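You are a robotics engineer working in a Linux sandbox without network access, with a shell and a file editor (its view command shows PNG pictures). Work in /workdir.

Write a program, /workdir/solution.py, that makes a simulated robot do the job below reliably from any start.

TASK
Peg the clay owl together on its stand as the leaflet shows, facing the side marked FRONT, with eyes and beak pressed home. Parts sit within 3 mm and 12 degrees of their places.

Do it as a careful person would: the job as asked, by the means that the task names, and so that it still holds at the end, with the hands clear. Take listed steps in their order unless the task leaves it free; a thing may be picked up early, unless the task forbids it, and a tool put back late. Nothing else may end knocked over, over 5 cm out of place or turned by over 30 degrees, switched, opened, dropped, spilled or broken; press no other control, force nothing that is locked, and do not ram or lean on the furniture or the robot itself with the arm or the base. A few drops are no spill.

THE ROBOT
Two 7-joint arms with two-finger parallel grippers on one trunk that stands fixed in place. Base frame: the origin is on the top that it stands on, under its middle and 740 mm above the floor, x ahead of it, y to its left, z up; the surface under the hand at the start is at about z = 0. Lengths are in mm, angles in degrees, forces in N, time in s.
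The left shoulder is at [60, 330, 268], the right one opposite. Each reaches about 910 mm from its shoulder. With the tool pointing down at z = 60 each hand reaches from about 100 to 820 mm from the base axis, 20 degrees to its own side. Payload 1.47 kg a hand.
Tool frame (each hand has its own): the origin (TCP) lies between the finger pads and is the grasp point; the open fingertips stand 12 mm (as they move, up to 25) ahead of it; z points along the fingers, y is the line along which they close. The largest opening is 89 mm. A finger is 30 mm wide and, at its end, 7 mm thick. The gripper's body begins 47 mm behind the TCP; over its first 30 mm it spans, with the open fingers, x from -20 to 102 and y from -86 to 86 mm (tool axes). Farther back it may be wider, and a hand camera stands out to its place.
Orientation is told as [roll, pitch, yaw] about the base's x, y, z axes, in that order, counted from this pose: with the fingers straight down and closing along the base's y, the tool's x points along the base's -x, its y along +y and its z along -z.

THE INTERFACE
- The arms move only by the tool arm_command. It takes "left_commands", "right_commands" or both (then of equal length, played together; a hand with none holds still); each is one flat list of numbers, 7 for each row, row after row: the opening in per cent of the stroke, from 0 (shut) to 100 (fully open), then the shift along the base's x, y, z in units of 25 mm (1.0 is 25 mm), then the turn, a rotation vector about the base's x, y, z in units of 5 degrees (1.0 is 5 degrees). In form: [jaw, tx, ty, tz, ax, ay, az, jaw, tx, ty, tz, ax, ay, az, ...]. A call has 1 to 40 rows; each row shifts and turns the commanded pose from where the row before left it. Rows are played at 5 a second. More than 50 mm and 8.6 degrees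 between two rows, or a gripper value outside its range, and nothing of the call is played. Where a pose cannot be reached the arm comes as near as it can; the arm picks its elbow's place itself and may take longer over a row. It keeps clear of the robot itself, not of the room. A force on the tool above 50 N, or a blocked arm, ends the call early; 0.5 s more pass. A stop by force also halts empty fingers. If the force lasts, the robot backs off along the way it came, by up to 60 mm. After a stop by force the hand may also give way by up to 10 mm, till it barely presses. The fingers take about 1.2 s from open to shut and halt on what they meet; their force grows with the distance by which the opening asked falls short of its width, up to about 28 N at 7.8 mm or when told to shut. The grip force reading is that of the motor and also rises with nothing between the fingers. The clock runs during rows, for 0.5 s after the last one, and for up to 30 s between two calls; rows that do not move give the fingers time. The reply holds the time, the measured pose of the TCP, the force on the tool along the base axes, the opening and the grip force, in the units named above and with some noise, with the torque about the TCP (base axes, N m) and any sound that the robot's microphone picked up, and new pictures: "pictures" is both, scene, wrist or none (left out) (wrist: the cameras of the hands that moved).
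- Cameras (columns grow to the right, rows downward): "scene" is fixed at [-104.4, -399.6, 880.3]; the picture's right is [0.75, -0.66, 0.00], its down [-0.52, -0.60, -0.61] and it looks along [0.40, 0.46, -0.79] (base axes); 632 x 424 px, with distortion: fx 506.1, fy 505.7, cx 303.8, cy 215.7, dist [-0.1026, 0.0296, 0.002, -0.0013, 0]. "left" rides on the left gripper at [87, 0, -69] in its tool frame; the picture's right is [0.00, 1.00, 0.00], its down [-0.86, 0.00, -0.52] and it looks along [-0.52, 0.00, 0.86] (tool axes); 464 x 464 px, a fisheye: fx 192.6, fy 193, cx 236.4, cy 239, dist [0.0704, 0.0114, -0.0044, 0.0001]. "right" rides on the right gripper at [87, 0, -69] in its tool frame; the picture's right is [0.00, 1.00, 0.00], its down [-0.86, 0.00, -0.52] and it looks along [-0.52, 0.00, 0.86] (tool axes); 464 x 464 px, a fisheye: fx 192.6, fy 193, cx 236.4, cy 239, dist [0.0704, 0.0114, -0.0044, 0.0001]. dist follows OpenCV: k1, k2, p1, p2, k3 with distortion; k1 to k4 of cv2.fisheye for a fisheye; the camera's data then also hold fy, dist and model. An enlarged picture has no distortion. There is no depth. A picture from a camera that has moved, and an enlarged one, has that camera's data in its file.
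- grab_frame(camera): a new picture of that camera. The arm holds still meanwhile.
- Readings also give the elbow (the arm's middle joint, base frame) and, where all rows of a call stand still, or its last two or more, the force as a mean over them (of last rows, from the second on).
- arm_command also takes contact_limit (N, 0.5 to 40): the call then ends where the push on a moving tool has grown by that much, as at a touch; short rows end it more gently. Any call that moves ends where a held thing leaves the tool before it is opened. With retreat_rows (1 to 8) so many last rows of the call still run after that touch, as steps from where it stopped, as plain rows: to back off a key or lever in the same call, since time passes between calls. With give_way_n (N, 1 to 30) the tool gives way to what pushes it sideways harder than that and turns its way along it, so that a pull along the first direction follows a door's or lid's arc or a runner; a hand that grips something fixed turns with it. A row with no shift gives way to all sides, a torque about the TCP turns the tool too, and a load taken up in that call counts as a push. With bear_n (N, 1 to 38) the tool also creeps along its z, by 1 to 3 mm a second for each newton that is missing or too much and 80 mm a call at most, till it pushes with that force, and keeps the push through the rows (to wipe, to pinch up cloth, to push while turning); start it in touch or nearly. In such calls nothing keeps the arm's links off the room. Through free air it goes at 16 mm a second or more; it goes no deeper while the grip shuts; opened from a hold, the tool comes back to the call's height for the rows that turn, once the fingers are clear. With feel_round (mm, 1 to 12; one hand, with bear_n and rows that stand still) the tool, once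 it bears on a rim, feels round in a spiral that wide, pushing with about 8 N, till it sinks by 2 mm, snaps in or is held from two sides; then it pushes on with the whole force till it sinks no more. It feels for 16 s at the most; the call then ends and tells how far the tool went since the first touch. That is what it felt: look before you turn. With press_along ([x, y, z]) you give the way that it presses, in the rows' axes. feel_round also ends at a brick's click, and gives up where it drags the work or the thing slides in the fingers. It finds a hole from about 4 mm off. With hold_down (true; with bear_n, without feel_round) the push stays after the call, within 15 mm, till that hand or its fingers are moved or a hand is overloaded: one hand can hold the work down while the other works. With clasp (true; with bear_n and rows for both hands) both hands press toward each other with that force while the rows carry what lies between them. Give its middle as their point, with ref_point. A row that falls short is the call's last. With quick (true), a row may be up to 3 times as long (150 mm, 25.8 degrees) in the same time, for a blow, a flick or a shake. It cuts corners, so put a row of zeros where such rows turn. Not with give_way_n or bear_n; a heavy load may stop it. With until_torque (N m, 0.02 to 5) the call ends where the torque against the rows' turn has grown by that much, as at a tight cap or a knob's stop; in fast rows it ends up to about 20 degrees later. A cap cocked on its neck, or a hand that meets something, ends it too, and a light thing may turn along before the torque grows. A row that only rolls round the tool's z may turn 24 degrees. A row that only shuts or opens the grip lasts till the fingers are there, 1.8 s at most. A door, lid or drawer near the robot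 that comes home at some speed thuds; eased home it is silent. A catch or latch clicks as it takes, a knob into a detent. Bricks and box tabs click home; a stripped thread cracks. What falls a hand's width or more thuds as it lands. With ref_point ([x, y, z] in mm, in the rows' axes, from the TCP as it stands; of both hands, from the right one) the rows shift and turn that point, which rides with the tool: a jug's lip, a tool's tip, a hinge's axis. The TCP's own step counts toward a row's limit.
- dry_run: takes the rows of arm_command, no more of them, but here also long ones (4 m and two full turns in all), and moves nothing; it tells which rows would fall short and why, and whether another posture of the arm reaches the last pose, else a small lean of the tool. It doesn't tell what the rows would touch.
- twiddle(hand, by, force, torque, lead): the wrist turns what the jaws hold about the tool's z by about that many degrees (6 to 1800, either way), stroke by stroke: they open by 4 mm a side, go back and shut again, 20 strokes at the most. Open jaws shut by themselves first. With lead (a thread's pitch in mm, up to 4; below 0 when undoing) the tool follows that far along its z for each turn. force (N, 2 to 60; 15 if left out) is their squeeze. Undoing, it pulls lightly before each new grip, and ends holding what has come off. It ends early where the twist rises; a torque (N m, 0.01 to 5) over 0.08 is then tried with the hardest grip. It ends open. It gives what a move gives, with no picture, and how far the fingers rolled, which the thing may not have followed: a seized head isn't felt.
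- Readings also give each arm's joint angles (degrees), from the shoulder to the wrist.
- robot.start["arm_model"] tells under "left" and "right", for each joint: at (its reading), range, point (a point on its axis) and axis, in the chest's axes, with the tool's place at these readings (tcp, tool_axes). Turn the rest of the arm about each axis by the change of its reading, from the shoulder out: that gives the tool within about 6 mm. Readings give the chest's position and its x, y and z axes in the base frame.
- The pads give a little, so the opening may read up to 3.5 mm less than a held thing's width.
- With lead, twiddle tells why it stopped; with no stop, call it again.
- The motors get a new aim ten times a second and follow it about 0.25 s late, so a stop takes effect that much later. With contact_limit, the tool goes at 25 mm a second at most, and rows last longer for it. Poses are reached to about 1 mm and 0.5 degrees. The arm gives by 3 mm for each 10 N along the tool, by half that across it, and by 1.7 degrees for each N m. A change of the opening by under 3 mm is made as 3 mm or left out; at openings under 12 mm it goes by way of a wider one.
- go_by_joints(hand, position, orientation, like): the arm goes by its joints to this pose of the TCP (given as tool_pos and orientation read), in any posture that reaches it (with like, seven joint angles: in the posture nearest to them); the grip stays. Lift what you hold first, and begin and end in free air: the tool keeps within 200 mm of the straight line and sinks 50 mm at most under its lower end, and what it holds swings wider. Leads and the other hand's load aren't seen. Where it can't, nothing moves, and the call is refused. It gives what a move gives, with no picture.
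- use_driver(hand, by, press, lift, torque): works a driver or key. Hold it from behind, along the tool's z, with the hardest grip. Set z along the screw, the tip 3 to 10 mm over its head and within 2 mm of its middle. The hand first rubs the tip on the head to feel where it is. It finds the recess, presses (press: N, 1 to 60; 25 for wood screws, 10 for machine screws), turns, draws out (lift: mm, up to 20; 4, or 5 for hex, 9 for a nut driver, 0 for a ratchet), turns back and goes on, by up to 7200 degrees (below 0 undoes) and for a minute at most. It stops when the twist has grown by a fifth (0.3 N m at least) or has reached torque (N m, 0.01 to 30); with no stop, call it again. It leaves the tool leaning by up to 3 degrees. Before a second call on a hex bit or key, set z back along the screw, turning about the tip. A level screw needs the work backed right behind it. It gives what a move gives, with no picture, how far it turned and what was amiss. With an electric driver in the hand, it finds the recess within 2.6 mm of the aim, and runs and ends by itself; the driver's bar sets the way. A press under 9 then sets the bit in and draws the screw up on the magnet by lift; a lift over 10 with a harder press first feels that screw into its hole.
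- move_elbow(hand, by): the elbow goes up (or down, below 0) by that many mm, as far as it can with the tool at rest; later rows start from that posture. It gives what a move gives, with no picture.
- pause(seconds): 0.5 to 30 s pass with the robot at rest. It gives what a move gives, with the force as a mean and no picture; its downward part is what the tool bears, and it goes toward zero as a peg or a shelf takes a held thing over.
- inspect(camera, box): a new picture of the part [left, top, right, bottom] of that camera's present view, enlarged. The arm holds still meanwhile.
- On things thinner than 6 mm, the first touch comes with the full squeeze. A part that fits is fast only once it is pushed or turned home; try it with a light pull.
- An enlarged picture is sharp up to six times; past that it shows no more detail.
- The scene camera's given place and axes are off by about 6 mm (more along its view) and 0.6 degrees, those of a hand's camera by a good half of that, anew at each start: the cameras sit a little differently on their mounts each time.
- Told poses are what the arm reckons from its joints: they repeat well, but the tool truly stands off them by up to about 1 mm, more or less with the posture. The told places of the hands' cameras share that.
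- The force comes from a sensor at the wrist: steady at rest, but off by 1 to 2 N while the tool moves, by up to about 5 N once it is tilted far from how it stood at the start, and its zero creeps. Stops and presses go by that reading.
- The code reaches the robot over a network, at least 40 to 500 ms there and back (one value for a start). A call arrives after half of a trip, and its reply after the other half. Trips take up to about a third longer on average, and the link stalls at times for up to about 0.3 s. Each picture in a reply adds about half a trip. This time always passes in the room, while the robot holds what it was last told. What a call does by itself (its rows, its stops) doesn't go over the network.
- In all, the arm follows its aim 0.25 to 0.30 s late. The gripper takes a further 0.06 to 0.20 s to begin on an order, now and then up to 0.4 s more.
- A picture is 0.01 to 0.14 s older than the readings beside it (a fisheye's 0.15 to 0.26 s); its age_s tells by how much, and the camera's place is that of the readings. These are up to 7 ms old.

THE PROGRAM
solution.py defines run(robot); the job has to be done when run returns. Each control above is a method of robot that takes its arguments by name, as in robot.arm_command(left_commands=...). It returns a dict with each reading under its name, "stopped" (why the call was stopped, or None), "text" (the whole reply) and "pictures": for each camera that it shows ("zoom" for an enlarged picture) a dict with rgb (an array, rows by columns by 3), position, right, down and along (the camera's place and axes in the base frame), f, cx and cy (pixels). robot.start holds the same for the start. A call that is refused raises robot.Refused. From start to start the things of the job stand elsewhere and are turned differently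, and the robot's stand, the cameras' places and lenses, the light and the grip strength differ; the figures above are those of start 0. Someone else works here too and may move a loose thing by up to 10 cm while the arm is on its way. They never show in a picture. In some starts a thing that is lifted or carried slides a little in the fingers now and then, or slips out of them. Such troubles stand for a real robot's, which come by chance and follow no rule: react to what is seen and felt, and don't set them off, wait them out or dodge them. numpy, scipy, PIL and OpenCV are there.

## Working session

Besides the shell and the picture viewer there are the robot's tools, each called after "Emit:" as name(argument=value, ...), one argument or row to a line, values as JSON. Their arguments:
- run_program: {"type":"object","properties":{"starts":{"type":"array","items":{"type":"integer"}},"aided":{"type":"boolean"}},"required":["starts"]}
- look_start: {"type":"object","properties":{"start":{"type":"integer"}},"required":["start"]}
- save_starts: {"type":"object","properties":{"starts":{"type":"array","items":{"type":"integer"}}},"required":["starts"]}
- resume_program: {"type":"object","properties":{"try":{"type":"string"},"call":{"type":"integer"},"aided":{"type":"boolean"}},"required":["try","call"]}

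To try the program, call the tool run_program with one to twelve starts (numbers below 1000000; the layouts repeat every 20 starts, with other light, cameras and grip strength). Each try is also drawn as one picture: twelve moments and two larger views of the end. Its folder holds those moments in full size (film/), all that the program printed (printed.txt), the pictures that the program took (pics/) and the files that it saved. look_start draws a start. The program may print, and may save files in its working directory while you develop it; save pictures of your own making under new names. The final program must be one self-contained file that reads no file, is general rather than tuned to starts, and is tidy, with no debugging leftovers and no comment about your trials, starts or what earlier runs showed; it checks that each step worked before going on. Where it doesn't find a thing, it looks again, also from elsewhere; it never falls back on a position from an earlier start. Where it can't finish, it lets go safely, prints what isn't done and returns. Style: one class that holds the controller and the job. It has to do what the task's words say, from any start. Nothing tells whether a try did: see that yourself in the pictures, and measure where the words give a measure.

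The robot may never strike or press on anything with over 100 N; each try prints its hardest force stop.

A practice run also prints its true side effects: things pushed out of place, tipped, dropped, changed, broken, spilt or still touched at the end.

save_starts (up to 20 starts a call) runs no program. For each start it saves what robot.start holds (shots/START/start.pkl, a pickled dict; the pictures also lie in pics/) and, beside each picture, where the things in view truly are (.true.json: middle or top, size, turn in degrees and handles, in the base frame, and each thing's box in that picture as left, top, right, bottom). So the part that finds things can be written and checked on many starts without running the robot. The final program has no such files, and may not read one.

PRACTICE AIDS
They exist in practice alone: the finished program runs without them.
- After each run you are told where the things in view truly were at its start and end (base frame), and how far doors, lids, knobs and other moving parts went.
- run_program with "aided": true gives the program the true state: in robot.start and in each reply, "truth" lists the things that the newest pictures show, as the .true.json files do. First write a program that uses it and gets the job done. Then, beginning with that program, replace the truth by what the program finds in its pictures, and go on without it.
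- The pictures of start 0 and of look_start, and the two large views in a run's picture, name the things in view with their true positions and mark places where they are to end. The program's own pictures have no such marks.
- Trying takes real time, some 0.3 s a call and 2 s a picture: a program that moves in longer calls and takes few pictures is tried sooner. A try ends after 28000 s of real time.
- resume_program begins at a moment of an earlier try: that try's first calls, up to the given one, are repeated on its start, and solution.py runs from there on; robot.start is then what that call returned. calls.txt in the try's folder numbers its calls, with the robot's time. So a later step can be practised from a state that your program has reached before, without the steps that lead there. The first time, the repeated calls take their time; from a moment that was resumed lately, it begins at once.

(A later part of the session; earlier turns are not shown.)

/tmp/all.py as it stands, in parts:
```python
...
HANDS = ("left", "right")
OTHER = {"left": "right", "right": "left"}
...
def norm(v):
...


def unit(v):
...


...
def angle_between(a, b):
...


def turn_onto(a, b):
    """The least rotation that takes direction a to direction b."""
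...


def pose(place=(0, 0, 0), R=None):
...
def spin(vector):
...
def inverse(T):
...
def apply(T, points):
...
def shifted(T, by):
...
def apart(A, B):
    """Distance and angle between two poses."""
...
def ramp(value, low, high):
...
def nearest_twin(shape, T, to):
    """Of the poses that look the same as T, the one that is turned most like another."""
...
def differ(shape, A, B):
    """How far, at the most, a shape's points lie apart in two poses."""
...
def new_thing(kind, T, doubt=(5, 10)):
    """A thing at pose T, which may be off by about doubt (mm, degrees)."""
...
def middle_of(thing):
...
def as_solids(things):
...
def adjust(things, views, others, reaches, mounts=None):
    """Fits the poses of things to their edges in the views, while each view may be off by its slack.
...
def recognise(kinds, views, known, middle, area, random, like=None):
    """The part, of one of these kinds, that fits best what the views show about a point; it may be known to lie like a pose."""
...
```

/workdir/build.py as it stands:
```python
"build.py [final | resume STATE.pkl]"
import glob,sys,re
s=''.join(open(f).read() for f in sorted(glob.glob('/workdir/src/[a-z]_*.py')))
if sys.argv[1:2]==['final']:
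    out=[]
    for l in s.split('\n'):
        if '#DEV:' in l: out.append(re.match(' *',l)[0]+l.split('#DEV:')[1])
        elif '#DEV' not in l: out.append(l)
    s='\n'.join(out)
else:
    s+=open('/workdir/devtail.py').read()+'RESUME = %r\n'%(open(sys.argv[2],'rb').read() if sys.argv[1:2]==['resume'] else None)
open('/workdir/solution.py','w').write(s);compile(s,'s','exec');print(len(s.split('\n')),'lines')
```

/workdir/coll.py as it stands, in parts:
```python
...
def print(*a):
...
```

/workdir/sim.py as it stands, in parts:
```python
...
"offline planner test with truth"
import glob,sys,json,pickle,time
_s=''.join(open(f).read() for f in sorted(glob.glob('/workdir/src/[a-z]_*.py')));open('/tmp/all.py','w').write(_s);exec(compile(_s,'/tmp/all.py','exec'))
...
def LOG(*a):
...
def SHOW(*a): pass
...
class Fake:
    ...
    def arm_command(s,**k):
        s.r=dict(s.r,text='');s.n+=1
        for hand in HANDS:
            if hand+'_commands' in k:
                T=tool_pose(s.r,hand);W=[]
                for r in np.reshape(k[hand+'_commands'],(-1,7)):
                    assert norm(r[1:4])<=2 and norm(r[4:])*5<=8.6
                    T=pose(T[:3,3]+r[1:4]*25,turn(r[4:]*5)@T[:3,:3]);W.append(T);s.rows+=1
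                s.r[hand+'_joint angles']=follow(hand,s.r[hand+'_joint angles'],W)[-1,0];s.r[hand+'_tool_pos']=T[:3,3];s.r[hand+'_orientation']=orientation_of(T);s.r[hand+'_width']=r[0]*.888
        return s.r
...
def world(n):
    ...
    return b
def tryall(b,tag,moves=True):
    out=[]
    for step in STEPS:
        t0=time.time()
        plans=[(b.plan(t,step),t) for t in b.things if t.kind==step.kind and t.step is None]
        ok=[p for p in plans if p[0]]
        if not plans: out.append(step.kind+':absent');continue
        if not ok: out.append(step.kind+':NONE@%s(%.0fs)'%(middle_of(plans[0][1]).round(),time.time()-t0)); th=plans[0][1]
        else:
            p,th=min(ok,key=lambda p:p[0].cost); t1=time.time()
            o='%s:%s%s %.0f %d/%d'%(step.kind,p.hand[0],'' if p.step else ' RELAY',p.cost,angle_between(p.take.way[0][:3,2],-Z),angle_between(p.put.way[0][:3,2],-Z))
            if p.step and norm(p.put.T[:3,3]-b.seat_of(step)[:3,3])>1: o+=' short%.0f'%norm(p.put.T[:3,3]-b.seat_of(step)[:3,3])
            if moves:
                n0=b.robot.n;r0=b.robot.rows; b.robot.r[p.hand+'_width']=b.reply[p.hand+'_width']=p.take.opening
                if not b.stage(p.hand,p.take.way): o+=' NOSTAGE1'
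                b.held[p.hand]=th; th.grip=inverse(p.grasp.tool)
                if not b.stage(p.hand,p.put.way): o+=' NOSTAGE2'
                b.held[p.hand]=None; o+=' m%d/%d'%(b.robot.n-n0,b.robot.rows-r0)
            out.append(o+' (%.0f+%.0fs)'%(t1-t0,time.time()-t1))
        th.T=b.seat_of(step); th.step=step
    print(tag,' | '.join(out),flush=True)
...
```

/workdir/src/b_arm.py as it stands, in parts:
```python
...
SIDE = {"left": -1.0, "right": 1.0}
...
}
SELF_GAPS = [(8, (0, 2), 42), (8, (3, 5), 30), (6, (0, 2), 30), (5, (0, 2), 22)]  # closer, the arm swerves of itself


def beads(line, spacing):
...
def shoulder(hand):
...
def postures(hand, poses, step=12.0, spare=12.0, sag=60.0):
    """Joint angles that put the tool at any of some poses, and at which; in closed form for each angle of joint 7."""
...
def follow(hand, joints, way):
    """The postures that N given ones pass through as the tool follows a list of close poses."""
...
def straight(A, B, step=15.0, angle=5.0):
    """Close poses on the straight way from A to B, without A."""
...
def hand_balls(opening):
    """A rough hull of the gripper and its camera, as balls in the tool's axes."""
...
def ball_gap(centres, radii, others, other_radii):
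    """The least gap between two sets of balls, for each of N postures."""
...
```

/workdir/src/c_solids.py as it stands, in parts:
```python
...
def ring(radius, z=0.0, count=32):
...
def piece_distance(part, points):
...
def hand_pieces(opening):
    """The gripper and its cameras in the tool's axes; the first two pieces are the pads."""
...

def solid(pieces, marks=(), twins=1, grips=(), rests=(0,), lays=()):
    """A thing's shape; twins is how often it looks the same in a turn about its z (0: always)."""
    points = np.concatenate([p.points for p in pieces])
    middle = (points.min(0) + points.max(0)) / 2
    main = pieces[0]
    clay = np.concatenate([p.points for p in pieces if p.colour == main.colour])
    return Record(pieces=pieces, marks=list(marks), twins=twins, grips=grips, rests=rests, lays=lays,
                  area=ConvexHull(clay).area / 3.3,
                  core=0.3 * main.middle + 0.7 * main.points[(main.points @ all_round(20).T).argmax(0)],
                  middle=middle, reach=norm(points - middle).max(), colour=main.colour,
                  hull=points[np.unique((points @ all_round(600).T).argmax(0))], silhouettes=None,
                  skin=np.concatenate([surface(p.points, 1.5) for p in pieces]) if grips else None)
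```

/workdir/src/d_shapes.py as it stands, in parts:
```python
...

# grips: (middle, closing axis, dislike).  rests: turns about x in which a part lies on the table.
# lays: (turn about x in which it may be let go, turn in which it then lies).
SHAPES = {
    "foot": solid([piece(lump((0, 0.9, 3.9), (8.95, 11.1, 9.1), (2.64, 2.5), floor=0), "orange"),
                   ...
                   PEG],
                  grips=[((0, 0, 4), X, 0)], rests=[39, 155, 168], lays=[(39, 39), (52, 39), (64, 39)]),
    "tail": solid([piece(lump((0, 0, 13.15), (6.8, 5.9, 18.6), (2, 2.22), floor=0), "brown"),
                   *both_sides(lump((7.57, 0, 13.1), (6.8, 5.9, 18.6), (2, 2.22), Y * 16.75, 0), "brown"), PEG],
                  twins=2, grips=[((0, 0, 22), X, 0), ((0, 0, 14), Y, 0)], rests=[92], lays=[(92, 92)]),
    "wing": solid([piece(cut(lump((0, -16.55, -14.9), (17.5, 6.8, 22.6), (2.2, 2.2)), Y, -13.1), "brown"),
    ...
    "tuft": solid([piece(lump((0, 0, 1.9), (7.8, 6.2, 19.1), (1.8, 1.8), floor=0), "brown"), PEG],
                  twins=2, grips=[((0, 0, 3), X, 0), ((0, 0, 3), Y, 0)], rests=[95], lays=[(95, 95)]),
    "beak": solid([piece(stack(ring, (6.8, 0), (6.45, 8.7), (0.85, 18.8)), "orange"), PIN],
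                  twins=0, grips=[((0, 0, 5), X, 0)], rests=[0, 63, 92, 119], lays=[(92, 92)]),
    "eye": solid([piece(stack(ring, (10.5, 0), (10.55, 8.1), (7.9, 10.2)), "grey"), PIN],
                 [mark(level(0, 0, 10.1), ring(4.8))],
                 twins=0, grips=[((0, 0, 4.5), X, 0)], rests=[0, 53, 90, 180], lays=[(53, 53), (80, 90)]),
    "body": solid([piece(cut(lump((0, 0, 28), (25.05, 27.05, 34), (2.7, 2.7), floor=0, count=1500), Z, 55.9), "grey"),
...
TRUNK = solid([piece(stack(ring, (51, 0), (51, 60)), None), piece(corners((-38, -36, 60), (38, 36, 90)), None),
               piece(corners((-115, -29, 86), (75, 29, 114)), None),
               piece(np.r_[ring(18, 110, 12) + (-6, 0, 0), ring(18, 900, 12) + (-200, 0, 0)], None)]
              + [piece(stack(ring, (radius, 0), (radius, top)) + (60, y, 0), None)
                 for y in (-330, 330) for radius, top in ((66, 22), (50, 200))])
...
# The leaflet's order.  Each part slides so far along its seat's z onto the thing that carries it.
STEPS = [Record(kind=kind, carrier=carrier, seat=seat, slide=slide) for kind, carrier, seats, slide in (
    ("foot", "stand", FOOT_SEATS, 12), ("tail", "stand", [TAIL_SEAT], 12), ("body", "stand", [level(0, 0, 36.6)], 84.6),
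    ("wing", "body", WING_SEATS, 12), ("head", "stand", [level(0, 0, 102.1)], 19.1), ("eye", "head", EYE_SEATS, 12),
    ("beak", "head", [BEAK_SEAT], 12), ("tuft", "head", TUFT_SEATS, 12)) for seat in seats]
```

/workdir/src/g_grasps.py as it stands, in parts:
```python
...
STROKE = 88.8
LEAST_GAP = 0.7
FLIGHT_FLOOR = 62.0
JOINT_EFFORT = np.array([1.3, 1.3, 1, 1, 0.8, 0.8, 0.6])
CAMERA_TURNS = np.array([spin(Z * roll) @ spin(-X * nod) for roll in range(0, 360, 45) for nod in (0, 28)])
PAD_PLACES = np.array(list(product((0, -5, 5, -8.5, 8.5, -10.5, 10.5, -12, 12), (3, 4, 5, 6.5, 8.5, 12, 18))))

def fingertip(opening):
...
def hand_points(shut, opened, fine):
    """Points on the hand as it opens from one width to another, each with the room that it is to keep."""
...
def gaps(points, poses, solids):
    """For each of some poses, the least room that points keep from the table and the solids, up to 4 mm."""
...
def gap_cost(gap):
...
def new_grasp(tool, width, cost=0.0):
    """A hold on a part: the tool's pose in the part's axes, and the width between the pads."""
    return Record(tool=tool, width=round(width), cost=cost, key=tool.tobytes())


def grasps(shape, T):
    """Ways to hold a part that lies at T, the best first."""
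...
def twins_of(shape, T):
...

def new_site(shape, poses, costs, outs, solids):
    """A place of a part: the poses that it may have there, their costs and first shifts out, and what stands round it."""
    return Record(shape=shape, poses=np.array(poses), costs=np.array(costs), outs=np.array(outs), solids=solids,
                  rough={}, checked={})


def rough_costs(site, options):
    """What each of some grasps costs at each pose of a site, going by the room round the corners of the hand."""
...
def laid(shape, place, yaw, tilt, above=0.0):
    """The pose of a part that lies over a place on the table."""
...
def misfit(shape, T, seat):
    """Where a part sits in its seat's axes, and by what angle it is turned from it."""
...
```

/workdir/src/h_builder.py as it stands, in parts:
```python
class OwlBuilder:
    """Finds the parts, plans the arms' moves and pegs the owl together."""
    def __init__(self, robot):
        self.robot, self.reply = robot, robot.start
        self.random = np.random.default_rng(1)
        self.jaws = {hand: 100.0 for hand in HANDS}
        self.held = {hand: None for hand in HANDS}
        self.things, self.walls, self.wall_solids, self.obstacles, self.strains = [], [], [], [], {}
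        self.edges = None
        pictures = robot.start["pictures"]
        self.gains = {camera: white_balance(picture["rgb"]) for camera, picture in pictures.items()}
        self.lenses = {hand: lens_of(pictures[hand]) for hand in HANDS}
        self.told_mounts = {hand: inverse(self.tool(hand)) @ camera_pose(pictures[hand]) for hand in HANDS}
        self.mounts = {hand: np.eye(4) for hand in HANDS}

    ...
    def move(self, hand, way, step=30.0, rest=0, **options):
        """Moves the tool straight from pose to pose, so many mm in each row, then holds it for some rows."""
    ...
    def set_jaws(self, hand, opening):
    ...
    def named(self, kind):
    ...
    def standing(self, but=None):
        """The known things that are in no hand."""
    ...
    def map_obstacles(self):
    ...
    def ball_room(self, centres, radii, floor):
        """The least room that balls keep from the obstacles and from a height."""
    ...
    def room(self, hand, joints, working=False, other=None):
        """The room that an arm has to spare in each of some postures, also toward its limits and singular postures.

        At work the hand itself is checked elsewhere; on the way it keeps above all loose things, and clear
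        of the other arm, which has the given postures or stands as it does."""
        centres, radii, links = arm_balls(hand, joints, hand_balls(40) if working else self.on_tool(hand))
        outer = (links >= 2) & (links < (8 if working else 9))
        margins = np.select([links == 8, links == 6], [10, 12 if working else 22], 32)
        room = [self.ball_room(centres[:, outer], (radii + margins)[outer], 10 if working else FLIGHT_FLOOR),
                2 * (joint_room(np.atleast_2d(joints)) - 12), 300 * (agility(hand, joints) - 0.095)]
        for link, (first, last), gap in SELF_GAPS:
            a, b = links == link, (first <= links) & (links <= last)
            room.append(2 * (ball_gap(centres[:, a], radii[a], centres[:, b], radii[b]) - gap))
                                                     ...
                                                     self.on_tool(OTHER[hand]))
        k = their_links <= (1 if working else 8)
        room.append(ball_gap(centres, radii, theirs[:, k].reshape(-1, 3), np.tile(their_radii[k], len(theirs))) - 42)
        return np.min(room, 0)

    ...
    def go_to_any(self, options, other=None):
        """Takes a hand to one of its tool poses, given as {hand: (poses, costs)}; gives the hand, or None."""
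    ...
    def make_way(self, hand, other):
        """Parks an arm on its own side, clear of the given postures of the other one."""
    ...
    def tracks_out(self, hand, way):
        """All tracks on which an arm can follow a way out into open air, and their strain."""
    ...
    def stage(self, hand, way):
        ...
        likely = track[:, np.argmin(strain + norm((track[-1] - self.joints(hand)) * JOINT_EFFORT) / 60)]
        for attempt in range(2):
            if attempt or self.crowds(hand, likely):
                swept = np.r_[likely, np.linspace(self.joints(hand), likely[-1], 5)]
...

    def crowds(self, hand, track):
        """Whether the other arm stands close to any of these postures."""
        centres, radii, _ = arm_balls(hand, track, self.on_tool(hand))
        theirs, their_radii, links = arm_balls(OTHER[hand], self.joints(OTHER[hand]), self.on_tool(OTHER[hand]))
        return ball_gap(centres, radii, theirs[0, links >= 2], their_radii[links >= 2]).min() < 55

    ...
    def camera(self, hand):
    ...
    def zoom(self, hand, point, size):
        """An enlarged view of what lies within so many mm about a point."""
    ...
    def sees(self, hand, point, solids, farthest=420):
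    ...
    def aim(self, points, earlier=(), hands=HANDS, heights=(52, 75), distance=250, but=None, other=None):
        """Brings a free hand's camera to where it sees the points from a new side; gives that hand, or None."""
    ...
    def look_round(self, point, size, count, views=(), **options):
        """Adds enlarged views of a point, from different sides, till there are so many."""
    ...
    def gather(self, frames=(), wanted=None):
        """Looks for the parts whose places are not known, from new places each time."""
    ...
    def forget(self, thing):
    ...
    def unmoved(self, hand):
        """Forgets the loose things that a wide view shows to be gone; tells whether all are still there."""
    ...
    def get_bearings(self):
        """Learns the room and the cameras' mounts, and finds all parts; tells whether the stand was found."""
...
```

View /workdir/start0/pics/000_scene.png

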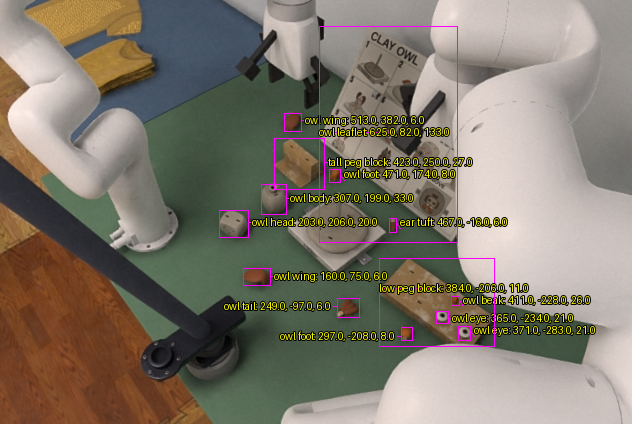

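```bash
cd /workdir && mkdir -p old && cp -r src old/src_a && python3 - <<'EOF'
import re
def sub(f,a,b,n=1):
    s=open(f).read(); assert s.count(a)>=1,(f,a); open(f,'w').write(s.replace(a,b) if n==0 else s.replace(a,b,n))
f='src/c_solids.py'
sub(f,"rests=(0,), lays=()):","rests=(0,)):"); sub(f,"rests=rests, lays=lays,","rests=rests,")
f='src/d_shapes.py'
s=open(f).read()
s=re.sub(r", lays=\[.*?\]\),\n","),\n",s)
s=s.replace("# lays: (turn about x in which it may be let go, turn in which it then lies).\n","")
s=s.replace("# grips: (middle, closing axis, dislike).  rests: turns about x in which a part lies on the table.\n","# grips: (middle, closing axis, dislike).  rests: turns about x in which a part lies on the table.\nBY_PEG = ((0, 0, -6.7), X, 0)\n")
s=s.replace("grips=[((0, 0, 4), X, 0)]","grips=[((0, 0, 4), X, 0), BY_PEG]").replace("((0, 0, 14), Y, 0)]","((0, 0, 14), Y, 0), BY_PEG]").replace("((0, 0, 3), Y, 0)]","((0, 0, 3), Y, 0), BY_PEG]")
s=s.replace("grips=[((0, 0, 5), X, 0)], rests=[0, 63, 92, 119]","grips=[((0, 0, 5), X, 0), BY_PEG], rests=[92, 63, 119, 0]").replace("grips=[((0, 0, 4.5), X, 0)], rests=[0, 53, 90, 180]","grips=[((0, 0, 4.5), X, 0), BY_PEG], rests=[53, 180, 90, 0]")
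open(f,'w').write(s)
f='src/g_grasps.py'
sub(f,"FLIGHT_FLOOR = 62.0\n","FLIGHT_FLOOR = 62.0\nMID_AIR = pose(500 * Z)\nUPRIGHT = np.zeros(7)\n")
sub(f,"cost=cost, key=tool.tobytes())","cost=cost, bound=cost, key=tool.tobytes())")
sub(f,'''def new_site(shape, poses, costs, outs, solids):
    """A place of a part: the poses that it may have there, their costs and first shifts out, and what stands round it."""
    return Record(shape=shape, poses=np.array(poses), costs=np.array(costs), outs=np.array(outs), solids=solids,
                  rough={}, checked={})
''','''def presses(shape):
    """Ways to set the shut fingers just over a part's top, with their tips or an edge."""
    tip, top = fingertip(0), shape.hull[shape.hull[:, 2].argmax()] * (0, shape.twins == 1, 1) + 2.5 * Z
    touches = {180: (0, 0, tip), 90: (15.2, 0, tip - 7), -90: (-15.2, 0, tip - 7)}
    turns = product(range(0, 360, 30) if shape.twins else (0,), touches)
    return [new_grasp(pose(top) @ spin(Z * roll) @ spin(Y * lean) @ inverse(pose(touches[lean])), 0) for roll, lean in turns]


def new_site(shape, poses, solids, costs=0.0, outs=32 * Z, partner=None):
    """A place of a part: the poses that it may have there, what stands round it, and each pose's cost and first shift out."""
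    return Record(shape=shape, poses=np.array(poses), solids=solids, costs=np.broadcast_to(costs, len(poses)),
                  outs=np.broadcast_to(outs, (len(poses), 3)), partner=partner, rough={}, checked={})


def passing_site(shape, partner):
    """A part in mid-air, while the other hand has a grasp on it."""
    return new_site(shape, twins_of(shape, MID_AIR), [(MID_AIR @ partner.tool, hand_pieces(partner.width))], partner=partner)


def parting(shape, grasp, partner):
    """The way, in a part's axes, on which a hand comes to it and leaves while the other hand is at it; or None."""
    ours, theirs = (np.c_[apply(g.tool, hand_balls(g.width)[:, :3]), hand_balls(g.width)[:, 3]] for g in (grasp, partner))
    rear = hand_balls(0)[:, 2] < -60
    for out in -grasp.tool[:3, 2], unit(partner.tool[:3, 2] - grasp.tool[:3, 2]), partner.tool[:3, 2]:
        lengths = np.array([0, 3, 7, 12, 20, 32, 50, 75, 100, 120, 140, 170, 200])
        centres = ours[:, :3] + lengths[:, None, None] * out
        clear = ball_gap(centres, ours[:, 3], theirs[:, :3], theirs[:, 3]) > 52 + shape.reach
        if not clear[-1] or min(ball_gap(centres[:, rear], ours[rear, 3], theirs[:, :3], theirs[:, 3]).min(),
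                                ball_gap(centres, ours[:, 3], theirs[rear, :3], theirs[rear, 3]).min()) < 5:
            continue
        gap = 4
        for a, b, way in ((grasp, partner, out), (partner, grasp, -out)):
            passage = [shifted(MID_AIR @ a.tool, way * length) for length in lengths[:7]]
            if gap > LEAST_GAP:
                gap = min(gap, gaps(hand_points(a.width, a.width + 10, True), passage, passing_site(shape, b).solids).min() - 1,
                          gaps(hand_points(a.width + 10, a.width + 10, True), passage, [(MID_AIR, shape.pieces)]).min())
        if gap > LEAST_GAP:
            return Record(cost=float(gap_cost(gap)), opening=grasp.width + 10,
                          way=np.array([shifted(grasp.tool, out * length) for length in (0, 32, lengths[clear.argmax()])]))
    return None
''')
f='src/h_builder.py'
sub(f,"        self.edges = None\n","        self.edges, self.meeting, self.setbacks = None, False, []\n")
sub(f,'''        k = their_links <= (1 if working else 8)
        room.append(ball_gap(centres, radii, theirs[:, k].reshape(-1, 3), np.tile(their_radii[k], len(theirs))) - 42)
''','''        for our_last, their_last, gap in [(8, 8, 42)] if not working else MEETING_GAPS if self.meeting else [(8, 1, 42)]:
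            a, b = links <= our_last, their_links <= their_last
            room.append(ball_gap(centres[:, a], radii[a], theirs[:, b].reshape(-1, 3), np.tile(their_radii[b], len(theirs))) - gap)
''')
sub(f,'''        for attempt in range(2):
            if attempt or self.crowds(hand, likely):''','''        for attempt in range(1 if self.meeting else 2):
            if attempt or self.crowds(hand, likely):''')
sub(f,'''        return ball_gap(centres, radii, theirs[0, links >= 2], their_radii[links >= 2]).min() < 55''','''        return not self.meeting and ball_gap(centres, radii, theirs[0, links >= 2], their_radii[links >= 2]).min() < 55''')
sub(f,'"""Whether the other arm stands close to any of these postures."""','"""Whether the other arm is in the way of any of these postures."""')
sub('src/b_arm.py',"swerves of itself\n","swerves of itself\nMEETING_GAPS = [(8, 6, 30), (6, 8, 30), (6, 6, 42)]  # between the arms, up to these links, while the hands meet\n")
EOF
cat > src/i_handling.py <<'EOF'

    # ------------------------------------------------------------ planning grasps

    def lying_site(self, thing):
        poses = twins_of(thing.shape, thing.T) if thing.shape.twins == 0 else [thing.T]
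        return new_site(thing.shape, poses, self.solids_near(thing.T, thing))

    def seat_site(self, thing, step):
        """A part's seat; it may be let go somewhat short of it."""
        seat = self.seat_of(step)
        out = seat[:3, 2] * (step.slide + 10) - seat[:3, 1] * (4 if step.kind == "wing" else 0)
        poses, costs, outs = zip(*[(T @ pose(Z * short), 1.2 * short, out - seat[:3, 2] * short)
                                   for short, T in product((0, 2, 4), twins_of(thing.shape, seat))])
        return new_site(thing.shape, poses, self.solids_near(seat, thing), costs, outs)

    def seat_of(self, step):
        return self.named(step.carrier).T @ step.seat

    def solids_near(self, T, but):
        near = [t for t in self.standing(but) if norm(middle_of(t) - T[:3, 3]) < 180 + t.shape.reach]
        near.sort(key=lambda t: norm(middle_of(t) - T[:3, 3]))
        return as_solids(near) + [(np.eye(4), TRUNK.pieces)] + self.wall_solids

    def way_out(self, tool, out, balls, points, solids):
        """A free way for the hand from a pose, first by the given shift and then on into open air."""
        hover = shifted(tool, out)
        ways = [Z, unit(Z - tool[:3, 2]), -tool[:3, 2]] + list(unit(ring(1, 1, 8)))
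        stages = np.array([shifted(hover, way * length) for length in (5, 30, 55, 80, 110, 150) for way in ways])
        centres = balls[:, :3] @ tool[:3, :3].T + stages[:, None, :3, 3]
        for stage in stages[self.ball_room(centres, balls[:, 3] + 16, FLIGHT_FLOOR) > 0][:8]:
            if gaps(points, straight(hover, stage, 12), solids).min() > 1.5:
                return [tool, hover, stage]
        return None

    def least_strain(self, hand, tool):
        """About how awkward it is for an arm to work with its tool at a pose; more so where that has failed."""
        key = hand, np.round(tool[:3, 1:] * (10, 10, 0.035)).astype(int).tobytes()
        if key not in self.strains:
            joints = postures(hand, tool)[0]
            self.strains[key] = self.strain(hand, joints, True).min() if len(joints) else np.inf
        return self.strains[key] + self.wariness(hand, tool)

    def wariness(self, hand, tool):
        return sum(6 * ramp(norm(np.divide(apart(tool, T), (60, 30))), 1, 0.3) for h, T in self.setbacks if h == hand)

    def access(self, hand, grasp, site, limit, thorough):
        """The best way for a hand to get to a site with a grasp, if that costs less than the limit."""
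        costs, best = rough_costs(site, [grasp])[0], None
        for k in np.argsort(costs):
            if costs[k] >= limit:
                break
            found = Record(cost=costs[k] + (0 if site.partner else self.least_strain(hand, site.poses[k] @ grasp.tool)))
            if thorough and found.cost < limit:
                if (hand, grasp.key, k) not in site.checked:
                    site.checked[hand, grasp.key, k] = self.close_check(hand, grasp, site, k)
                found = site.checked[hand, grasp.key, k]
            if found and found.cost < limit:
                best, limit = found, found.cost - 0.7
        return best

    def close_check(self, hand, grasp, site, k):
        """Checks all the way to one pose of a site, and finds how wide the jaws may open there."""
        tool, width, part = site.poses[k] @ grasp.tool, grasp.width, [(site.poses[k], site.shape.pieces)]
        if site.partner:
            return parting(site.shape, new_grasp(inverse(MID_AIR) @ tool, width), site.partner)
        passage = [shifted(tool, site.outs[k] * share) for share in (0, 0.1, 0.25, 0.45, 0.7, 1)]
        points = hand_points(width, width + 5, True)
        if gaps(points, tool, site.solids)[0] < LEAST_GAP:
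            return None
        gap = gaps(points, passage, site.solids).min()
        if min(gap, gaps(hand_points(width + 5, width + 5, True), passage, part).min()) < LEAST_GAP:
            return None
        balls = np.r_[hand_balls(width + 12), [[*apply(inverse(grasp.tool), site.shape.middle), site.shape.reach]]]
        load = np.c_[apply(inverse(grasp.tool), site.shape.hull), np.zeros(len(site.shape.hull))]
        way = self.way_out(tool, site.outs[k], balls, np.r_[points, load], site.solids)
        if way is None:
            return None
        opening = next((width + more for more in (12, 8) if gaps(hand_points(width, width + more, True), passage,
                                                                 site.solids + part).min() > min(gap, 1.9) - 0.1), width + 5)
        strain = self.tracks_out(hand, way)[1]
        return Record(cost=site.costs[k] + gap_cost(gap) + strain.min() + 6 * ramp((strain < np.inf).sum(), 5, 1)
                      + self.wariness(hand, tool), way=way, opening=opening, T=site.poses[k])

    def serve(self, hand, grasp, sites, limit, thorough):
        """How a grasp serves at all of some sites, if that costs less than the limit."""
        found = Record(cost=grasp.cost, hand=hand, grasp=grasp, accesses=[])
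        for site in sites:
            access = self.access(hand, grasp, site, limit - found.cost, thorough)
            if not access:
                return None
            found.cost += access.cost
            found.accesses.append(access)
        return found

    def best_grasp(self, options, sites, hands, limit):
        """The hand and grasp that serve best at all of some sites, or None."""
        best = None
        for first in range(0, len(options), 24):
            batch = [g for g in options[first:first + 24] if g.bound < limit]
            for site in sites:
                batch = [g for g, costs in zip(batch, rough_costs(site, batch)) if g.cost + costs.min() < limit]
            for grasp, hand in product(batch, hands):
                found = self.serve(hand, grasp, sites, limit, False) and self.serve(hand, grasp, sites, limit, True)
                if found:
                    best, limit = found, found.cost - 0.7
        return best

    def plan(self, thing, step):
        """How to pick a part up: for its seat, else for passing it to the other hand, else for laying it down elsewhere."""
        self.map_obstacles()
        shape, source, seat = thing.shape, self.lying_site(thing), self.seat_site(thing, step)
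        options = grasps(shape, thing.T)
        best = self.best_grasp(options, [seat, source], HANDS, 32)
        if best: best.how = "direct"  #DEV
        for hand in HANDS if not best or best.cost > PASSING_COST + 6 else ():
            plain = self.best_grasp(options, [source], [hand], 45)
            takers = grasps(shape, self.seat_of(step))
            for _ in range(6) if plain else ():
                limit = (best.cost - 1 if best else 50) - PASSING_COST
                taker = self.best_grasp(takers, [seat], [OTHER[hand]], limit - plain.cost)
                if not taker:
                    break
                giver = self.best_grasp(options, [passing_site(shape, taker.grasp), source], [hand], limit - taker.cost)
                if giver:
                    best = Record(**{**vars(giver), "cost": giver.cost + taker.cost + PASSING_COST})
                    best.how = "pass"  #DEV
                takers = [g for g in takers if norm(np.divide(apart(g.tool, taker.grasp.tool), (14, 35))) > 1]
            if plain and (not best or plain.cost + LAYING_COST < best.cost):
                best = Record(**{**vars(plain), "cost": plain.cost + LAYING_COST})
                best.how = "lay"  #DEV
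        return best

    def free_places(self, thing):
        """Places on the table with room round them, the best first."""
        stand = self.named("stand").T[:3, 3]
        places = np.array(list(product(np.arange(150, 560, 30.0), np.arange(-480, 481, 30.0), [10])))
        room = np.min([piece_distance(p, apply(inverse(T), places)) for T, pieces in
                       as_solids(self.standing(thing)) + [(np.eye(4), TRUNK.pieces)] for p in pieces], 0)
        wide = self.ball_room((places + 150 * Z)[:, None], 0, -100)
        arms = np.min([norm(places[:, :2] - shoulder(hand)[:2]) for hand in HANDS], 0)
        worth = np.minimum(room, 90) + np.minimum(wide, 200) / 3 + np.minimum(arms, 300) / 3 - norm(places - stand) / 30
        worth += self.random.uniform(0, 15, len(worth))
        return [p[:2] for p in places[np.argsort(-worth)][room[np.argsort(-worth)] > thing.shape.reach + 15]]

    # ------------------------------------------------------------ handling parts

    def holds(self, hand):
        """Whether the part is still between the jaws; if not, its place is no longer known."""
        thing = self.held[hand]
        if thing and self.width(hand) < 1.2:
            LOG("LOST", thing.kind, self.width(hand))  #DEV
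            self.held[hand] = None
            self.forget(thing)
        return self.held[hand] is not None

    def hold_of(self, hand):
        """The grasp that a hand has on its part, as last seen."""
        thing = self.held[hand]
        x, y, z = apply(thing.grip, thing.shape.skin).T
        y = y[(np.abs(x) < 15) & (z < fingertip(self.width(hand)))]
        return new_grasp(inverse(thing.grip), np.clip(np.ptp(y) if len(y) else 0, self.width(hand), self.width(hand) + 2))

    def refit(self, thing, views, doubt, carrier=None):
        """Fits a part, and what is to carry it, anew to fresh views; tells whether it was found."""
        trials = [new_thing(thing.kind, thing.T, doubt)]
        if carrier:
            trials.append(new_thing(carrier.kind, carrier.T, (0.6, 0.05) if carrier.kind == "stand" else (0.7, 2)))
        others = [t for t in self.things if t is not thing and t is not carrier]
        adjust(trials, views, others, (3.5, 2.5, 1.5, 1, 0.7, 0.5, 0.5))
        if trials[0].agreement < 0.7 and views:
            found = recognise([thing.kind], views, others + trials[1:], middle_of(thing), 2 * thing.shape.area, self.random,
                              thing.T)
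            LOG("  sought", round(trials[0].agreement, 2), found and round(found.agreement, 2))  #DEV
            if found and found.agreement > trials[0].agreement + 0.1:
                trials[0].T = nearest_twin(thing.shape, found.T, thing.T)
                adjust(trials, views, others, (1.5, 1, 0.7, 0.5))
        LOG("  refit", thing.kind, len(views), [(round(t.agreement, 2), t.seen) for t in trials], *misfit(thing.shape, trials[0].T, thing.T)); SHOW(thing.kind, views, trials)  #DEV
        if trials[0].agreement < 0.45:
            return False
        thing.T = trials[0].T
        if carrier and trials[1].agreement > 0.3:
            carrier.T = trials[1].T
        for hand in HANDS:
            if self.held[hand] is thing:
                thing.grip = inverse(self.tool(hand)) @ thing.T
        return True

    def close_up(self, hand, thing):
        view = self.zoom(hand, middle_of(thing), 2 * thing.shape.reach + 25)
        view.slack = (0.15, 0.03)
        return view

    def approach(self, hand, way):
        """Takes a hand to the last halt on its way in; whatever comes of it, the next try is to differ."""
        self.setbacks.append((hand, way[0]))
        if not self.stage(hand, way):
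            LOG("  NOSTAGE")  #DEV
            return False
        if self.move(hand, way[2]) and self.move(hand, way[1], rest=2, contact_limit=10):
            return True
        self.move(hand, way[2], step=8)
        return False

    def close_on(self, hand, thing, hover, tool):
        """Brings the open jaws round a part and shuts them; tells whether they hold it."""
        self.move(hand, [hover, tool], step=3, contact_limit=6)
        LOG("  down", self.tool(hand)[:3, 3] - tool[:3, 3], self.reply[hand + "_force"])  #DEV
        if apart(self.tool(hand), tool)[0] > 2.5:
            return False
        opening = self.width(hand)
        self.set_jaws(hand, 0)
        LOG("  width", self.width(hand), self.reply[hand + "_force"], self.reply[hand + "_grasp_force"])  #DEV
        if self.width(hand) < 1.2:
            self.set_jaws(hand, opening)
            return False
        if self.held[OTHER[hand]]:
            self.held[OTHER[hand]] = None
            self.set_jaws(OTHER[hand], self.width(OTHER[hand]) + 11)
        self.held[hand], thing.grip = thing, inverse(self.tool(hand)) @ thing.T
        return True

    def take(self, hand, thing, access):
        """Picks a part up from where it lies."""
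        tool, hover, stage = access.way
        self.set_jaws(hand, access.opening)
        self.setbacks.append((hand, tool))
        if not self.stage(hand, access.way) or not self.unmoved(hand):
            return
        before = apply(inverse(thing.T), apply(tool, 20 * Z))
        there = (self.move(hand, [stage, hover], rest=2, contact_limit=10)
                 and self.refit(thing, [self.close_up(hand, thing)], (0.8, 0.8, 0.3, 0.5, 0.5, 1.5)))
        shift = apply(thing.T, before) - apply(tool, 20 * Z)
        if there and norm(shift) < 2.5 and differ(thing.shape, thing.T, access.T) < 4:
            self.close_on(hand, thing, shifted(hover, shift), shifted(tool, shift))
        self.move(hand, hover, step=8)
        self.move(hand, stage, rest=2)
        if self.holds(hand):
            self.refit(thing, [self.close_up(hand, thing)], (1.2, 6))
        else:
            self.forget(thing)

    def offer(self, hand, way):
        """Holds the part out, low and beside the stand, where the other hand can follow a way given in this tool's axes."""
        self.map_obstacles()
        other, facing = OTHER[hand], turn_onto(Z - way[0][:3, 2], SIDE[hand] * Y)
        turns = Rotation.from_euler("yxz", self.random.uniform(-1, 1, (500, 3)) * (180, 25, 45), degrees=True).as_matrix()
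        places = self.random.uniform((200, -220, 110), (480, 220, 330), (500, 3))
        poses = np.array([pose(place, R @ facing) for place, R in zip(places, turns)])
        costs = places[:, 2] / 60 + 4 * ramp(norm((places - self.named("stand").T[:3, 3])[:, :2]), 160, 80)
        for whose, T in ((hand, np.eye(4)), (other, way[0]), (other, way[2])):
            joints, which = postures(whose, poses @ T, 18, 18, 40)
            if not len(joints):
                return False
            ease = np.bincount(which, np.exp(-self.strain(whose, joints, other=UPRIGHT)), len(poses))
            poses, costs = poses[ease > 0], costs[ease > 0] - np.log(ease[ease > 0])
        best = np.argsort(costs)[:12]
        self.make_way(other, None)
        return bool(self.go_to_any({hand: (poses[best], costs[best])}))

    def pass_over(self, hand, grasp, access):
        """Passes the held part to the other hand, which takes it with the given grasp."""
        thing, other = self.held[hand], OTHER[hand]
        self.set_jaws(other, access.opening)
        if not self.offer(hand, thing.grip @ access.way) or not self.holds(hand):
            return
        self.meeting, way = True, thing.T @ access.way
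        if self.approach(other, way):
            if (self.holds(hand) and self.refit(thing, [self.close_up(h, thing) for h in HANDS], (1.5, 6))
                    and parting(thing.shape, new_grasp(access.way[0], grasp.width), self.hold_of(hand))):
                way = thing.T @ access.way
                self.close_on(other, thing, way[1], way[0])
            self.move(other, way[1], step=5)
            self.move(other, way[2], rest=2)
            if self.holds(other):
                self.refit(thing, [self.close_up(other, thing)], (0.8, 4))
        self.meeting = False

    def let_go(self, hand, access):
        """Opens the jaws and draws the hand back."""
        self.held[hand] = None
        self.set_jaws(hand, access.opening)
        self.move(hand, shifted(self.tool(hand), access.way[1][:3, 3] - access.way[0][:3, 3]), step=5)
        self.move(hand, access.way[2], rest=2)

    def lay(self, hand):
        """Lays the held part down at a free place."""
        self.map_obstacles()
        thing, shape = self.held[hand], self.held[hand].shape
        for place in self.free_places(thing)[:40:3]:
            poses, costs = zip(*[(T, above + 3 * i) for i, tilt in enumerate(shape.rests)
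                                 for above, yaw in product((0.7, 6, 15), range(0, 360, 45))
                                 for T in twins_of(shape, laid(shape, place, yaw, tilt, above))[::1 if shape.twins else 3]])
            access = self.access(hand, self.hold_of(hand), new_site(shape, poses, self.solids_near(poses[0], thing), costs),
                                 40, True)
            if access and self.approach(hand, access.way):
                self.move(hand, access.way[0], step=3, contact_limit=5)
                self.let_go(hand, access)
                self.forget(thing)
            if not self.holds(hand):
                return

    # ------------------------------------------------------------ putting the owl together

    def line_up(self, hand, step, home, access):
        """Brings the held part just over its seat, as both hands' cameras show them; tells whether it is there."""
        thing, seat, other = self.held[hand], self.seat_of(step), OTHER[hand]
        mouth = apply(seat, Z * (step.slide if step.slide > 12 else 0))
        keys = [mouth + seat[:3, 2] * 6, mouth + seat[:3, 2] * 0.5, mouth + seat[:3, 2] * 14, middle_of(thing)]
        way = straight(access.way[1], access.way[0]) + straight(access.way[0], access.way[2], 30)
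        track = follow(hand, self.joints(hand), way)[:, 0]
        self.set_jaws(other, STROKE)
        size, middle, views = 2 * thing.shape.reach + 45, (mouth + middle_of(thing)) / 2, []
        for _ in range(2):
            if self.aim(keys, views + [self.camera(hand)], [other], (20, 32), 230, thing, track):
                views.append(self.zoom(other, middle, size))
        for attempt in range(5):
            if not self.holds(hand) or not self.refit(thing, views + [self.close_up(hand, thing)],
                                                      (1, 1.5) if attempt else (2, 6), self.named(step.carrier)):
                return False
            ready = self.seat_of(step) @ pose(Z * (step.slide + 2.5), home[:3, :3])
            tool = self.seat_of(step) @ home @ inverse(thing.grip)
            gap = gaps(hand_points(round(self.width(hand)), access.opening, True), tool, self.solids_near(seat, thing))[0]
            LOG("  off", *misfit(thing.shape, thing.T, ready), "gap %.1f" % gap)  #DEV
            if gap < 0 or apart(tool, access.way[0])[1] > 12:
                return False
            lined_up = attempt and apart(thing.T, ready)[0] < 0.9 and apart(thing.T, ready)[1] < 2
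            self.move(hand, ready @ inverse(thing.grip), step=4, rest=2, contact_limit=8)
            if lined_up:
                return True
            views = [self.zoom(other, middle, size)] if views else []
        return False

    def insert(self, hand, step, access):
        """Sets the held part into its seat and lets go, or comes back out with it."""
        thing, home = self.held[hand], inverse(self.seat_of(step)) @ access.T
        if not self.approach(hand, access.way):
            return
        depth = 0
        if self.holds(hand) and self.line_up(hand, step, home, access):
            goal = self.seat_of(step) @ home
            for limit, beyond, pace in ((6, 0.5, 2), (12, 2, 1.5), (30, 8, 1)):
                self.move(hand, goal @ pose(-Z * beyond) @ inverse(thing.grip), step=pace, contact_limit=limit)
                short = misfit(thing.shape, thing.T, goal)[0][2]
                depth = step.slide - home[2, 3] - short
                LOG("  push", limit, *misfit(thing.shape, thing.T, self.seat_of(step)), self.reply[hand + "_force"], self.width(hand)); SHOW("push", [self.zoom(OTHER[hand], middle_of(thing), 90)], [thing])  #DEV
                if short < 0.7 or limit > 6 and depth < 3:
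                    break
        if depth < 5:
            self.move(hand, access.way[1], step=5)
            self.move(hand, access.way[2], rest=1)
            return
        self.let_go(hand, access)
        views = [self.zoom(h, middle_of(thing), 2 * thing.shape.reach + 45) for h in HANDS if self.sees(h, middle_of(thing), [])]
        self.check(thing, step, views)

    def check(self, thing, step, views=()):
        """Looks whether a part is in its seat, and how far it stands proud of it."""
        for count in (2, 4):
            views = self.look_round(middle_of(thing), 2 * thing.shape.reach + 45, count, views, heights=(20, 40), but=thing)
            if self.refit(thing, views, (1.5, 4), self.named(step.carrier)):
                off, turned = misfit(thing.shape, thing.T, self.seat_of(step))
                LOG("  SEATED", thing.kind, off, round(turned, 1))  #DEV
                if norm(off[:2]) < 2.8 and turned < 11 and off[2] < step.slide - 3:
                    thing.step, thing.proud = step, off[2]
                    return
        self.forget(thing)

    def press(self, thing, force):
        """Presses a seated part home with the shut fingers."""
        self.map_obstacles()
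        site = self.lying_site(thing)
        site.outs = 12 * site.poses[:, :3, 2]
        plan = self.best_grasp(presses(thing.shape), [site], HANDS, 45)
        LOG("  PRESS", plan and (plan.hand, round(plan.cost, 1), plan.accesses[0].way[0][:3, 2]))  #DEV
        if plan:
            hand, way = plan.hand, plan.accesses[0].way
            self.set_jaws(hand, 0)
            if self.approach(hand, way):
                self.move(hand, way[0], step=4, contact_limit=8)
                self.move(hand, shifted(way[0], -thing.T[:3, 2] * (thing.proud + 4 + 0.3 * force)), step=0.7, contact_limit=force)
                LOG("  pressed", (way[0] - self.tool(hand))[:3, 3] @ thing.T[:3, :3], self.reply[hand + "_force"])  #DEV
                self.move(hand, way[1], step=4)
                self.move(hand, way[2], rest=1)
            self.set_jaws(hand, STROKE)

    def fetch(self, step):
        """Picks up a part for a step."""
        self.gather()
        plans = [(self.plan(t, step), t) for t in self.things if t.kind == step.kind and t.step is None]
        plans = [(plan, thing) for plan, thing in plans if plan]
        if plans:
            plan, thing = min(plans, key=lambda p: p[0].cost)
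            LOG("PLAN", step.kind, plan.hand, plan.how, round(plan.cost, 1), middle_of(thing), "tilts", [angle_between(a.way[0][:3, 2], -Z).round() for a in plan.accesses[::-1]], "origin", inverse(plan.grasp.tool)[:3, 3], plan.grasp.width)  #DEV
            self.take(plan.hand, thing, plan.accesses[-1])

    def deliver(self, hand, step):
        """Takes the held part to its seat, or to the other hand if that gets there better, or else back to the table."""
        self.map_obstacles()
        shape, hold, seat = self.held[hand].shape, self.hold_of(hand), self.seat_site(self.held[hand], step)
        access = self.access(hand, hold, seat, LAYING_COST, True)
        taker = self.best_grasp(grasps(shape, self.seat_of(step)), [passing_site(shape, hold), seat], [OTHER[hand]],
                                access.cost - PASSING_COST if access else LAYING_COST)
        LOG("  deliver", hand, access and (round(access.cost, 1), access.way[0][:3, 2]), taker and ("PASS", round(taker.cost, 1)))  #DEV
        if taker:
            self.pass_over(hand, taker.grasp, taker.accesses[0])
        elif access:
            self.insert(hand, step, access)
        else:
            self.lay(hand)

    def seated(self, step):
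        return next((thing for thing in self.things if thing.step is step), None)

    def do_step(self, step):
        """Works at a step till its part is seen to be home; tells whether it is."""
        self.setbacks, pressed = [], 0
        for _ in range(16):
            thing, hand = self.seated(step), next((hand for hand in HANDS if self.holds(hand)), None)
            if thing and (thing.proud < (2.5 if pressed else 1.2) and pressed >= step.tight):
                return True
            if thing:
                self.press(thing, 34 if step.tight else 10)
                self.check(thing, step)
                pressed += 1
            elif hand:
                self.deliver(hand, step)
            else:
                self.fetch(step)
        return False

    def build(self):
        if not self.get_bearings():
            print("Not done: the stand was not found.")
            return
        for step in STEPS:
            if not self.do_step(step):
                print("Not done:", step.kind)
                break
        for hand in HANDS:
            if self.holds(hand):
                self.lay(hand)
            self.map_obstacles()
            self.make_way(hand, None)


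def run(robot):
    OwlBuilder(robot).build()
EOF
python3 - <<'EOF'
def sub(f,a,b):
    s=open(f).read(); assert s.count(a)>=1,(f,a); open(f,'w').write(s.replace(a,b,1))
sub('/workdir/src/g_grasps.py',"FLIGHT_FLOOR = 62.0\n","FLIGHT_FLOOR = 62.0\nPASSING_COST, LAYING_COST = 6.0, 30.0\n")
sub('/workdir/src/d_shapes.py',"seat=seat, slide=slide) for kind, carrier, seats, slide in (","seat=seat, slide=slide, tight=kind in (\"eye\", \"beak\"))\n         for kind, carrier, seats, slide in (")
s=open('/workdir/sim.py').read()
i=s.index('def tryall')
s=s[:i].replace("s.r[hand+'_width']=r[0]*.888","s.r[hand+'_width']=r[0]*.888 if r[0] else s.shut(hand)")+'''def tryall(b,tag,steps=STEPS):
    out=[]
    def shut(hand):
        if b.held[hand]: return b.width(hand)
        w=0
        for t in b.things:
            if t.shape.grips:
                x,y,z=apply(inverse(b.tool(hand))@t.T,t.shape.skin).T
                y=y[(abs(x)<15.2)&(z<fingertip(b.width(hand)-10))&(z>-30)&(abs(y)<b.width(hand)/2)]
                if len(y): w=max(w,np.ptp(y))
        return w
    b.robot.shut=shut
    b.refit=lambda *a:True; b.zoom=lambda h,*a:b.camera(h); b.unmoved=lambda h:True; b.gather=lambda *a:None; b.forget=lambda t:out.append('F')
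    def wrap(name,f):
        g=getattr(b,name)
        def w(*a,**k):
            r=g(*a,**k); o=f(r,*a)
            if o: out.append(o)
            return r
        setattr(b,name,w)
    tl=lambda a:'%.0f/%d'%(a.cost,angle_between(a.way[0][:3,2],-Z))
    wrap('take',lambda r,h,t,a:h[0]+tl(a)); wrap('insert',lambda r,h,s,a:'>'+tl(a)); wrap('pass_over',lambda r,*a:'P'); wrap('lay',lambda r,*a:'LAY')
    wrap('stage',lambda r,*a:not r and 'NOSTAGE'); wrap('offer',lambda r,*a:not r and 'NOOFFER'); wrap('plan',lambda r,t,s:not r and 'NONE@%s'%middle_of(t).round())
    wrap('aim',lambda r,*a:not r and 'noaim')
    for step in steps:
        t0=time.time(); out.append('| '+step.kind)
        cand=[t for t in b.things if t.kind==step.kind and t.step is None]
        if not cand: out.append('absent');continue
        if not b.do_step(step):
            out.append('FAILED'); b.held={h:None for h in HANDS}; cand[0].step=step
        b.seated(step).T=b.seat_of(step); out.append('(%.0fs)'%(time.time()-t0))
    print(tag,' '.join(out),'calls',b.robot.n,'rows',b.robot.rows,flush=True)
if __name__=='__main__':
    for n in map(int,sys.argv[1:]): tryall(world(n),n)
'''
open('/workdir/sim.py','w').write(s)
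EOF
cat > ed.py <<'EOF'
import glob
def sub(a,b,f=None):
    fs=[x for x in ([f] if f else sorted(glob.glob('/workdir/src/*.py'))) if a in open(x).read()]
    assert len(fs)==1,(fs,a); s=open(fs[0]).read(); assert s.count(a)==1,(s.count(a),a); open(fs[0],'w').write(s.replace(a,b))
EOF
(timeout 550 python3 sim.py 1 > /tmp/s1.txt 2>&1 &  timeout 550 python3 sim.py 2 > /tmp/s2.txt 2>&1; wait); cat /tmp/s1.txt /tmp/s2.txt
```

```text
/tmp/all.py:1220: UserWarning: Gimbal lock detected. Setting third angle to zero since it is not possible to uniquely determine all angles.
  return all(self.note(self.robot.arm_command(**{hand + "_commands": np.ravel(rows[i:i + 40]).tolist()}, **options))
1 | foot r0/39 >3/0 NOSTAGE (22s) | foot l0/1 F LAY l0/59 >6/20 FAILED (31s) | tail l0/2 P >0/0 (7s) | body l0/30 noaim >0/30 (8s) | wing l0/5 >2/70 (4s) | wing l1/5 noaim >7/60 FAILED (40s) | head r0/0 >0/0 (2s) | eye r0/40 >6/56 FAILED (41s) | eye absent | beak r2/40 >3/62 (9s) | tuft l1/5 P >5/0 FAILED (58s) | tuft NOSTAGE l2/5 l2/5 P >5/0 FAILED (75s) calls 1092 rows 9938
/tmp/all.py:1220: UserWarning: Gimbal lock detected. Setting third angle to zero since it is not possible to uniquely determine all angles.
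  return all(self.note(self.robot.arm_command(**{hand + "_commands": np.ravel(rows[i:i + 40]).tolist()}, **options))
2 | foot l0/39 noaim >3/0 (14s) | foot l4/39 >9/0 NOSTAGE FAILED (37s) | tail l0/2 P >0/0 (4s) | body l0/30 >0/30 (4s) | wing l0/5 >0/70 (5s) | wing r0/7 >1/40 (4s) | head r0/0 >0/0 (3s) | eye r1/37 >3/90 (20s) | eye r2/40 >1/71 (10s) | beak l3/30 >9/60 FAILED (37s) | tuft r1/5 P >5/0 FAILED (47s) | tuft absent calls 771 rows 7166
```

```bash
cd /workdir && python3 - <<'EOF'
s=open('sim.py').read()
s=s.replace("    def wrap(name,f):","""    def check(t,step,views=()): t.T=b.seat_of(step); t.step=step; t.proud=0
    b.check=check
    def wrap(name,f):""").replace("import glob,sys","import warnings;warnings.simplefilter('ignore')\nimport glob,sys")
open('sim.py','w').write(s)
EOF
python3 build.py; (python3 sim.py 0 1 2 3 4 5 6 7 8 9 > /tmp/s1.txt 2>&1 &  python3 sim.py 10 11 12 13 14 15 16 17 18 19 > /tmp/s2.txt 2>&1 &)
```

```text
2178 lines
```

Emit:
run_program(
  starts=[1],
  aided=true,
)

```text
start 1: the program ran to its end; ended at 1916 s after 790 calls; force stops 0; side effects: none; picture: runs/011_start1/film.png
truly, at the start (base frame, mm): owl body middle [398.0, 326.0, 33.0], turned -21.0 degrees; owl head middle [288.0, 205.0, 20.0], turned -102.0 degrees; ear tuft middle [437.0, 120.0, 6.0], turned 174.0 degrees; owl foot middle [470.0, 54.0, 8.0], turned -116.0 degrees; owl wing middle [498.0, 135.0, 6.0], turned 109.0 degrees; ear tuft middle [150.0, 13.0, 6.0], turned -8.0 degrees; owl foot middle [244.0, -2.0, 8.0], turned 114.0 degrees; owl wing middle [102.0, 33.0, 6.0], turned -80.0 degrees; owl tail middle [215.0, -181.0, 6.0], turned -37.0 degrees; owl eye middle [308.0, -246.0, 21.0], turned -88.0 degrees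; owl eye middle [447.0, -431.0, 11.0], turned -73.0 degrees; owl beak middle [355.0, -244.0, 26.0], turned -88.0 degrees; tall peg block middle [423.0, 200.0, 27.0], turned -90.0 degrees; low peg block middle [329.0, -220.0, 11.0], turned -88.0 degrees; owl leaflet middle [629.0, 0.0, 133.0], turned -90.0 degrees
truly, at the end (base frame, mm): owl body middle [360.0, 0.0, 69.0], turned -90.0 degrees; owl head middle [363.0, 0.0, 122.0], turned -87.0 degrees; ear tuft middle [437.0, 120.0, 6.0], turned 174.0 degrees; owl foot middle [323.0, 17.0, 37.0], turned -107.0 degrees; owl wing middle [360.0, 23.0, 73.0], turned 90.0 degrees; ear tuft middle [150.0, 13.0, 6.0], turned -8.0 degrees; owl foot middle [323.0, -17.0, 37.0], turned -73.0 degrees; owl tail middle [394.0, 0.0, 46.0], turned 90.0 degrees; owl eye middle [343.0, -13.0, 126.0], turned 93.0 degrees; owl eye middle [341.0, 11.0, 126.0], turned -87.0 degrees; owl beak middle [391.0, 363.0, 7.0], turned 46.0 degrees; low peg block middle [329.0, -220.0, 11.0], turned -88.0 degrees; tall peg block middle [423.0, 200.0, 27.0], turned -90.0 degrees
Not done: beak
```

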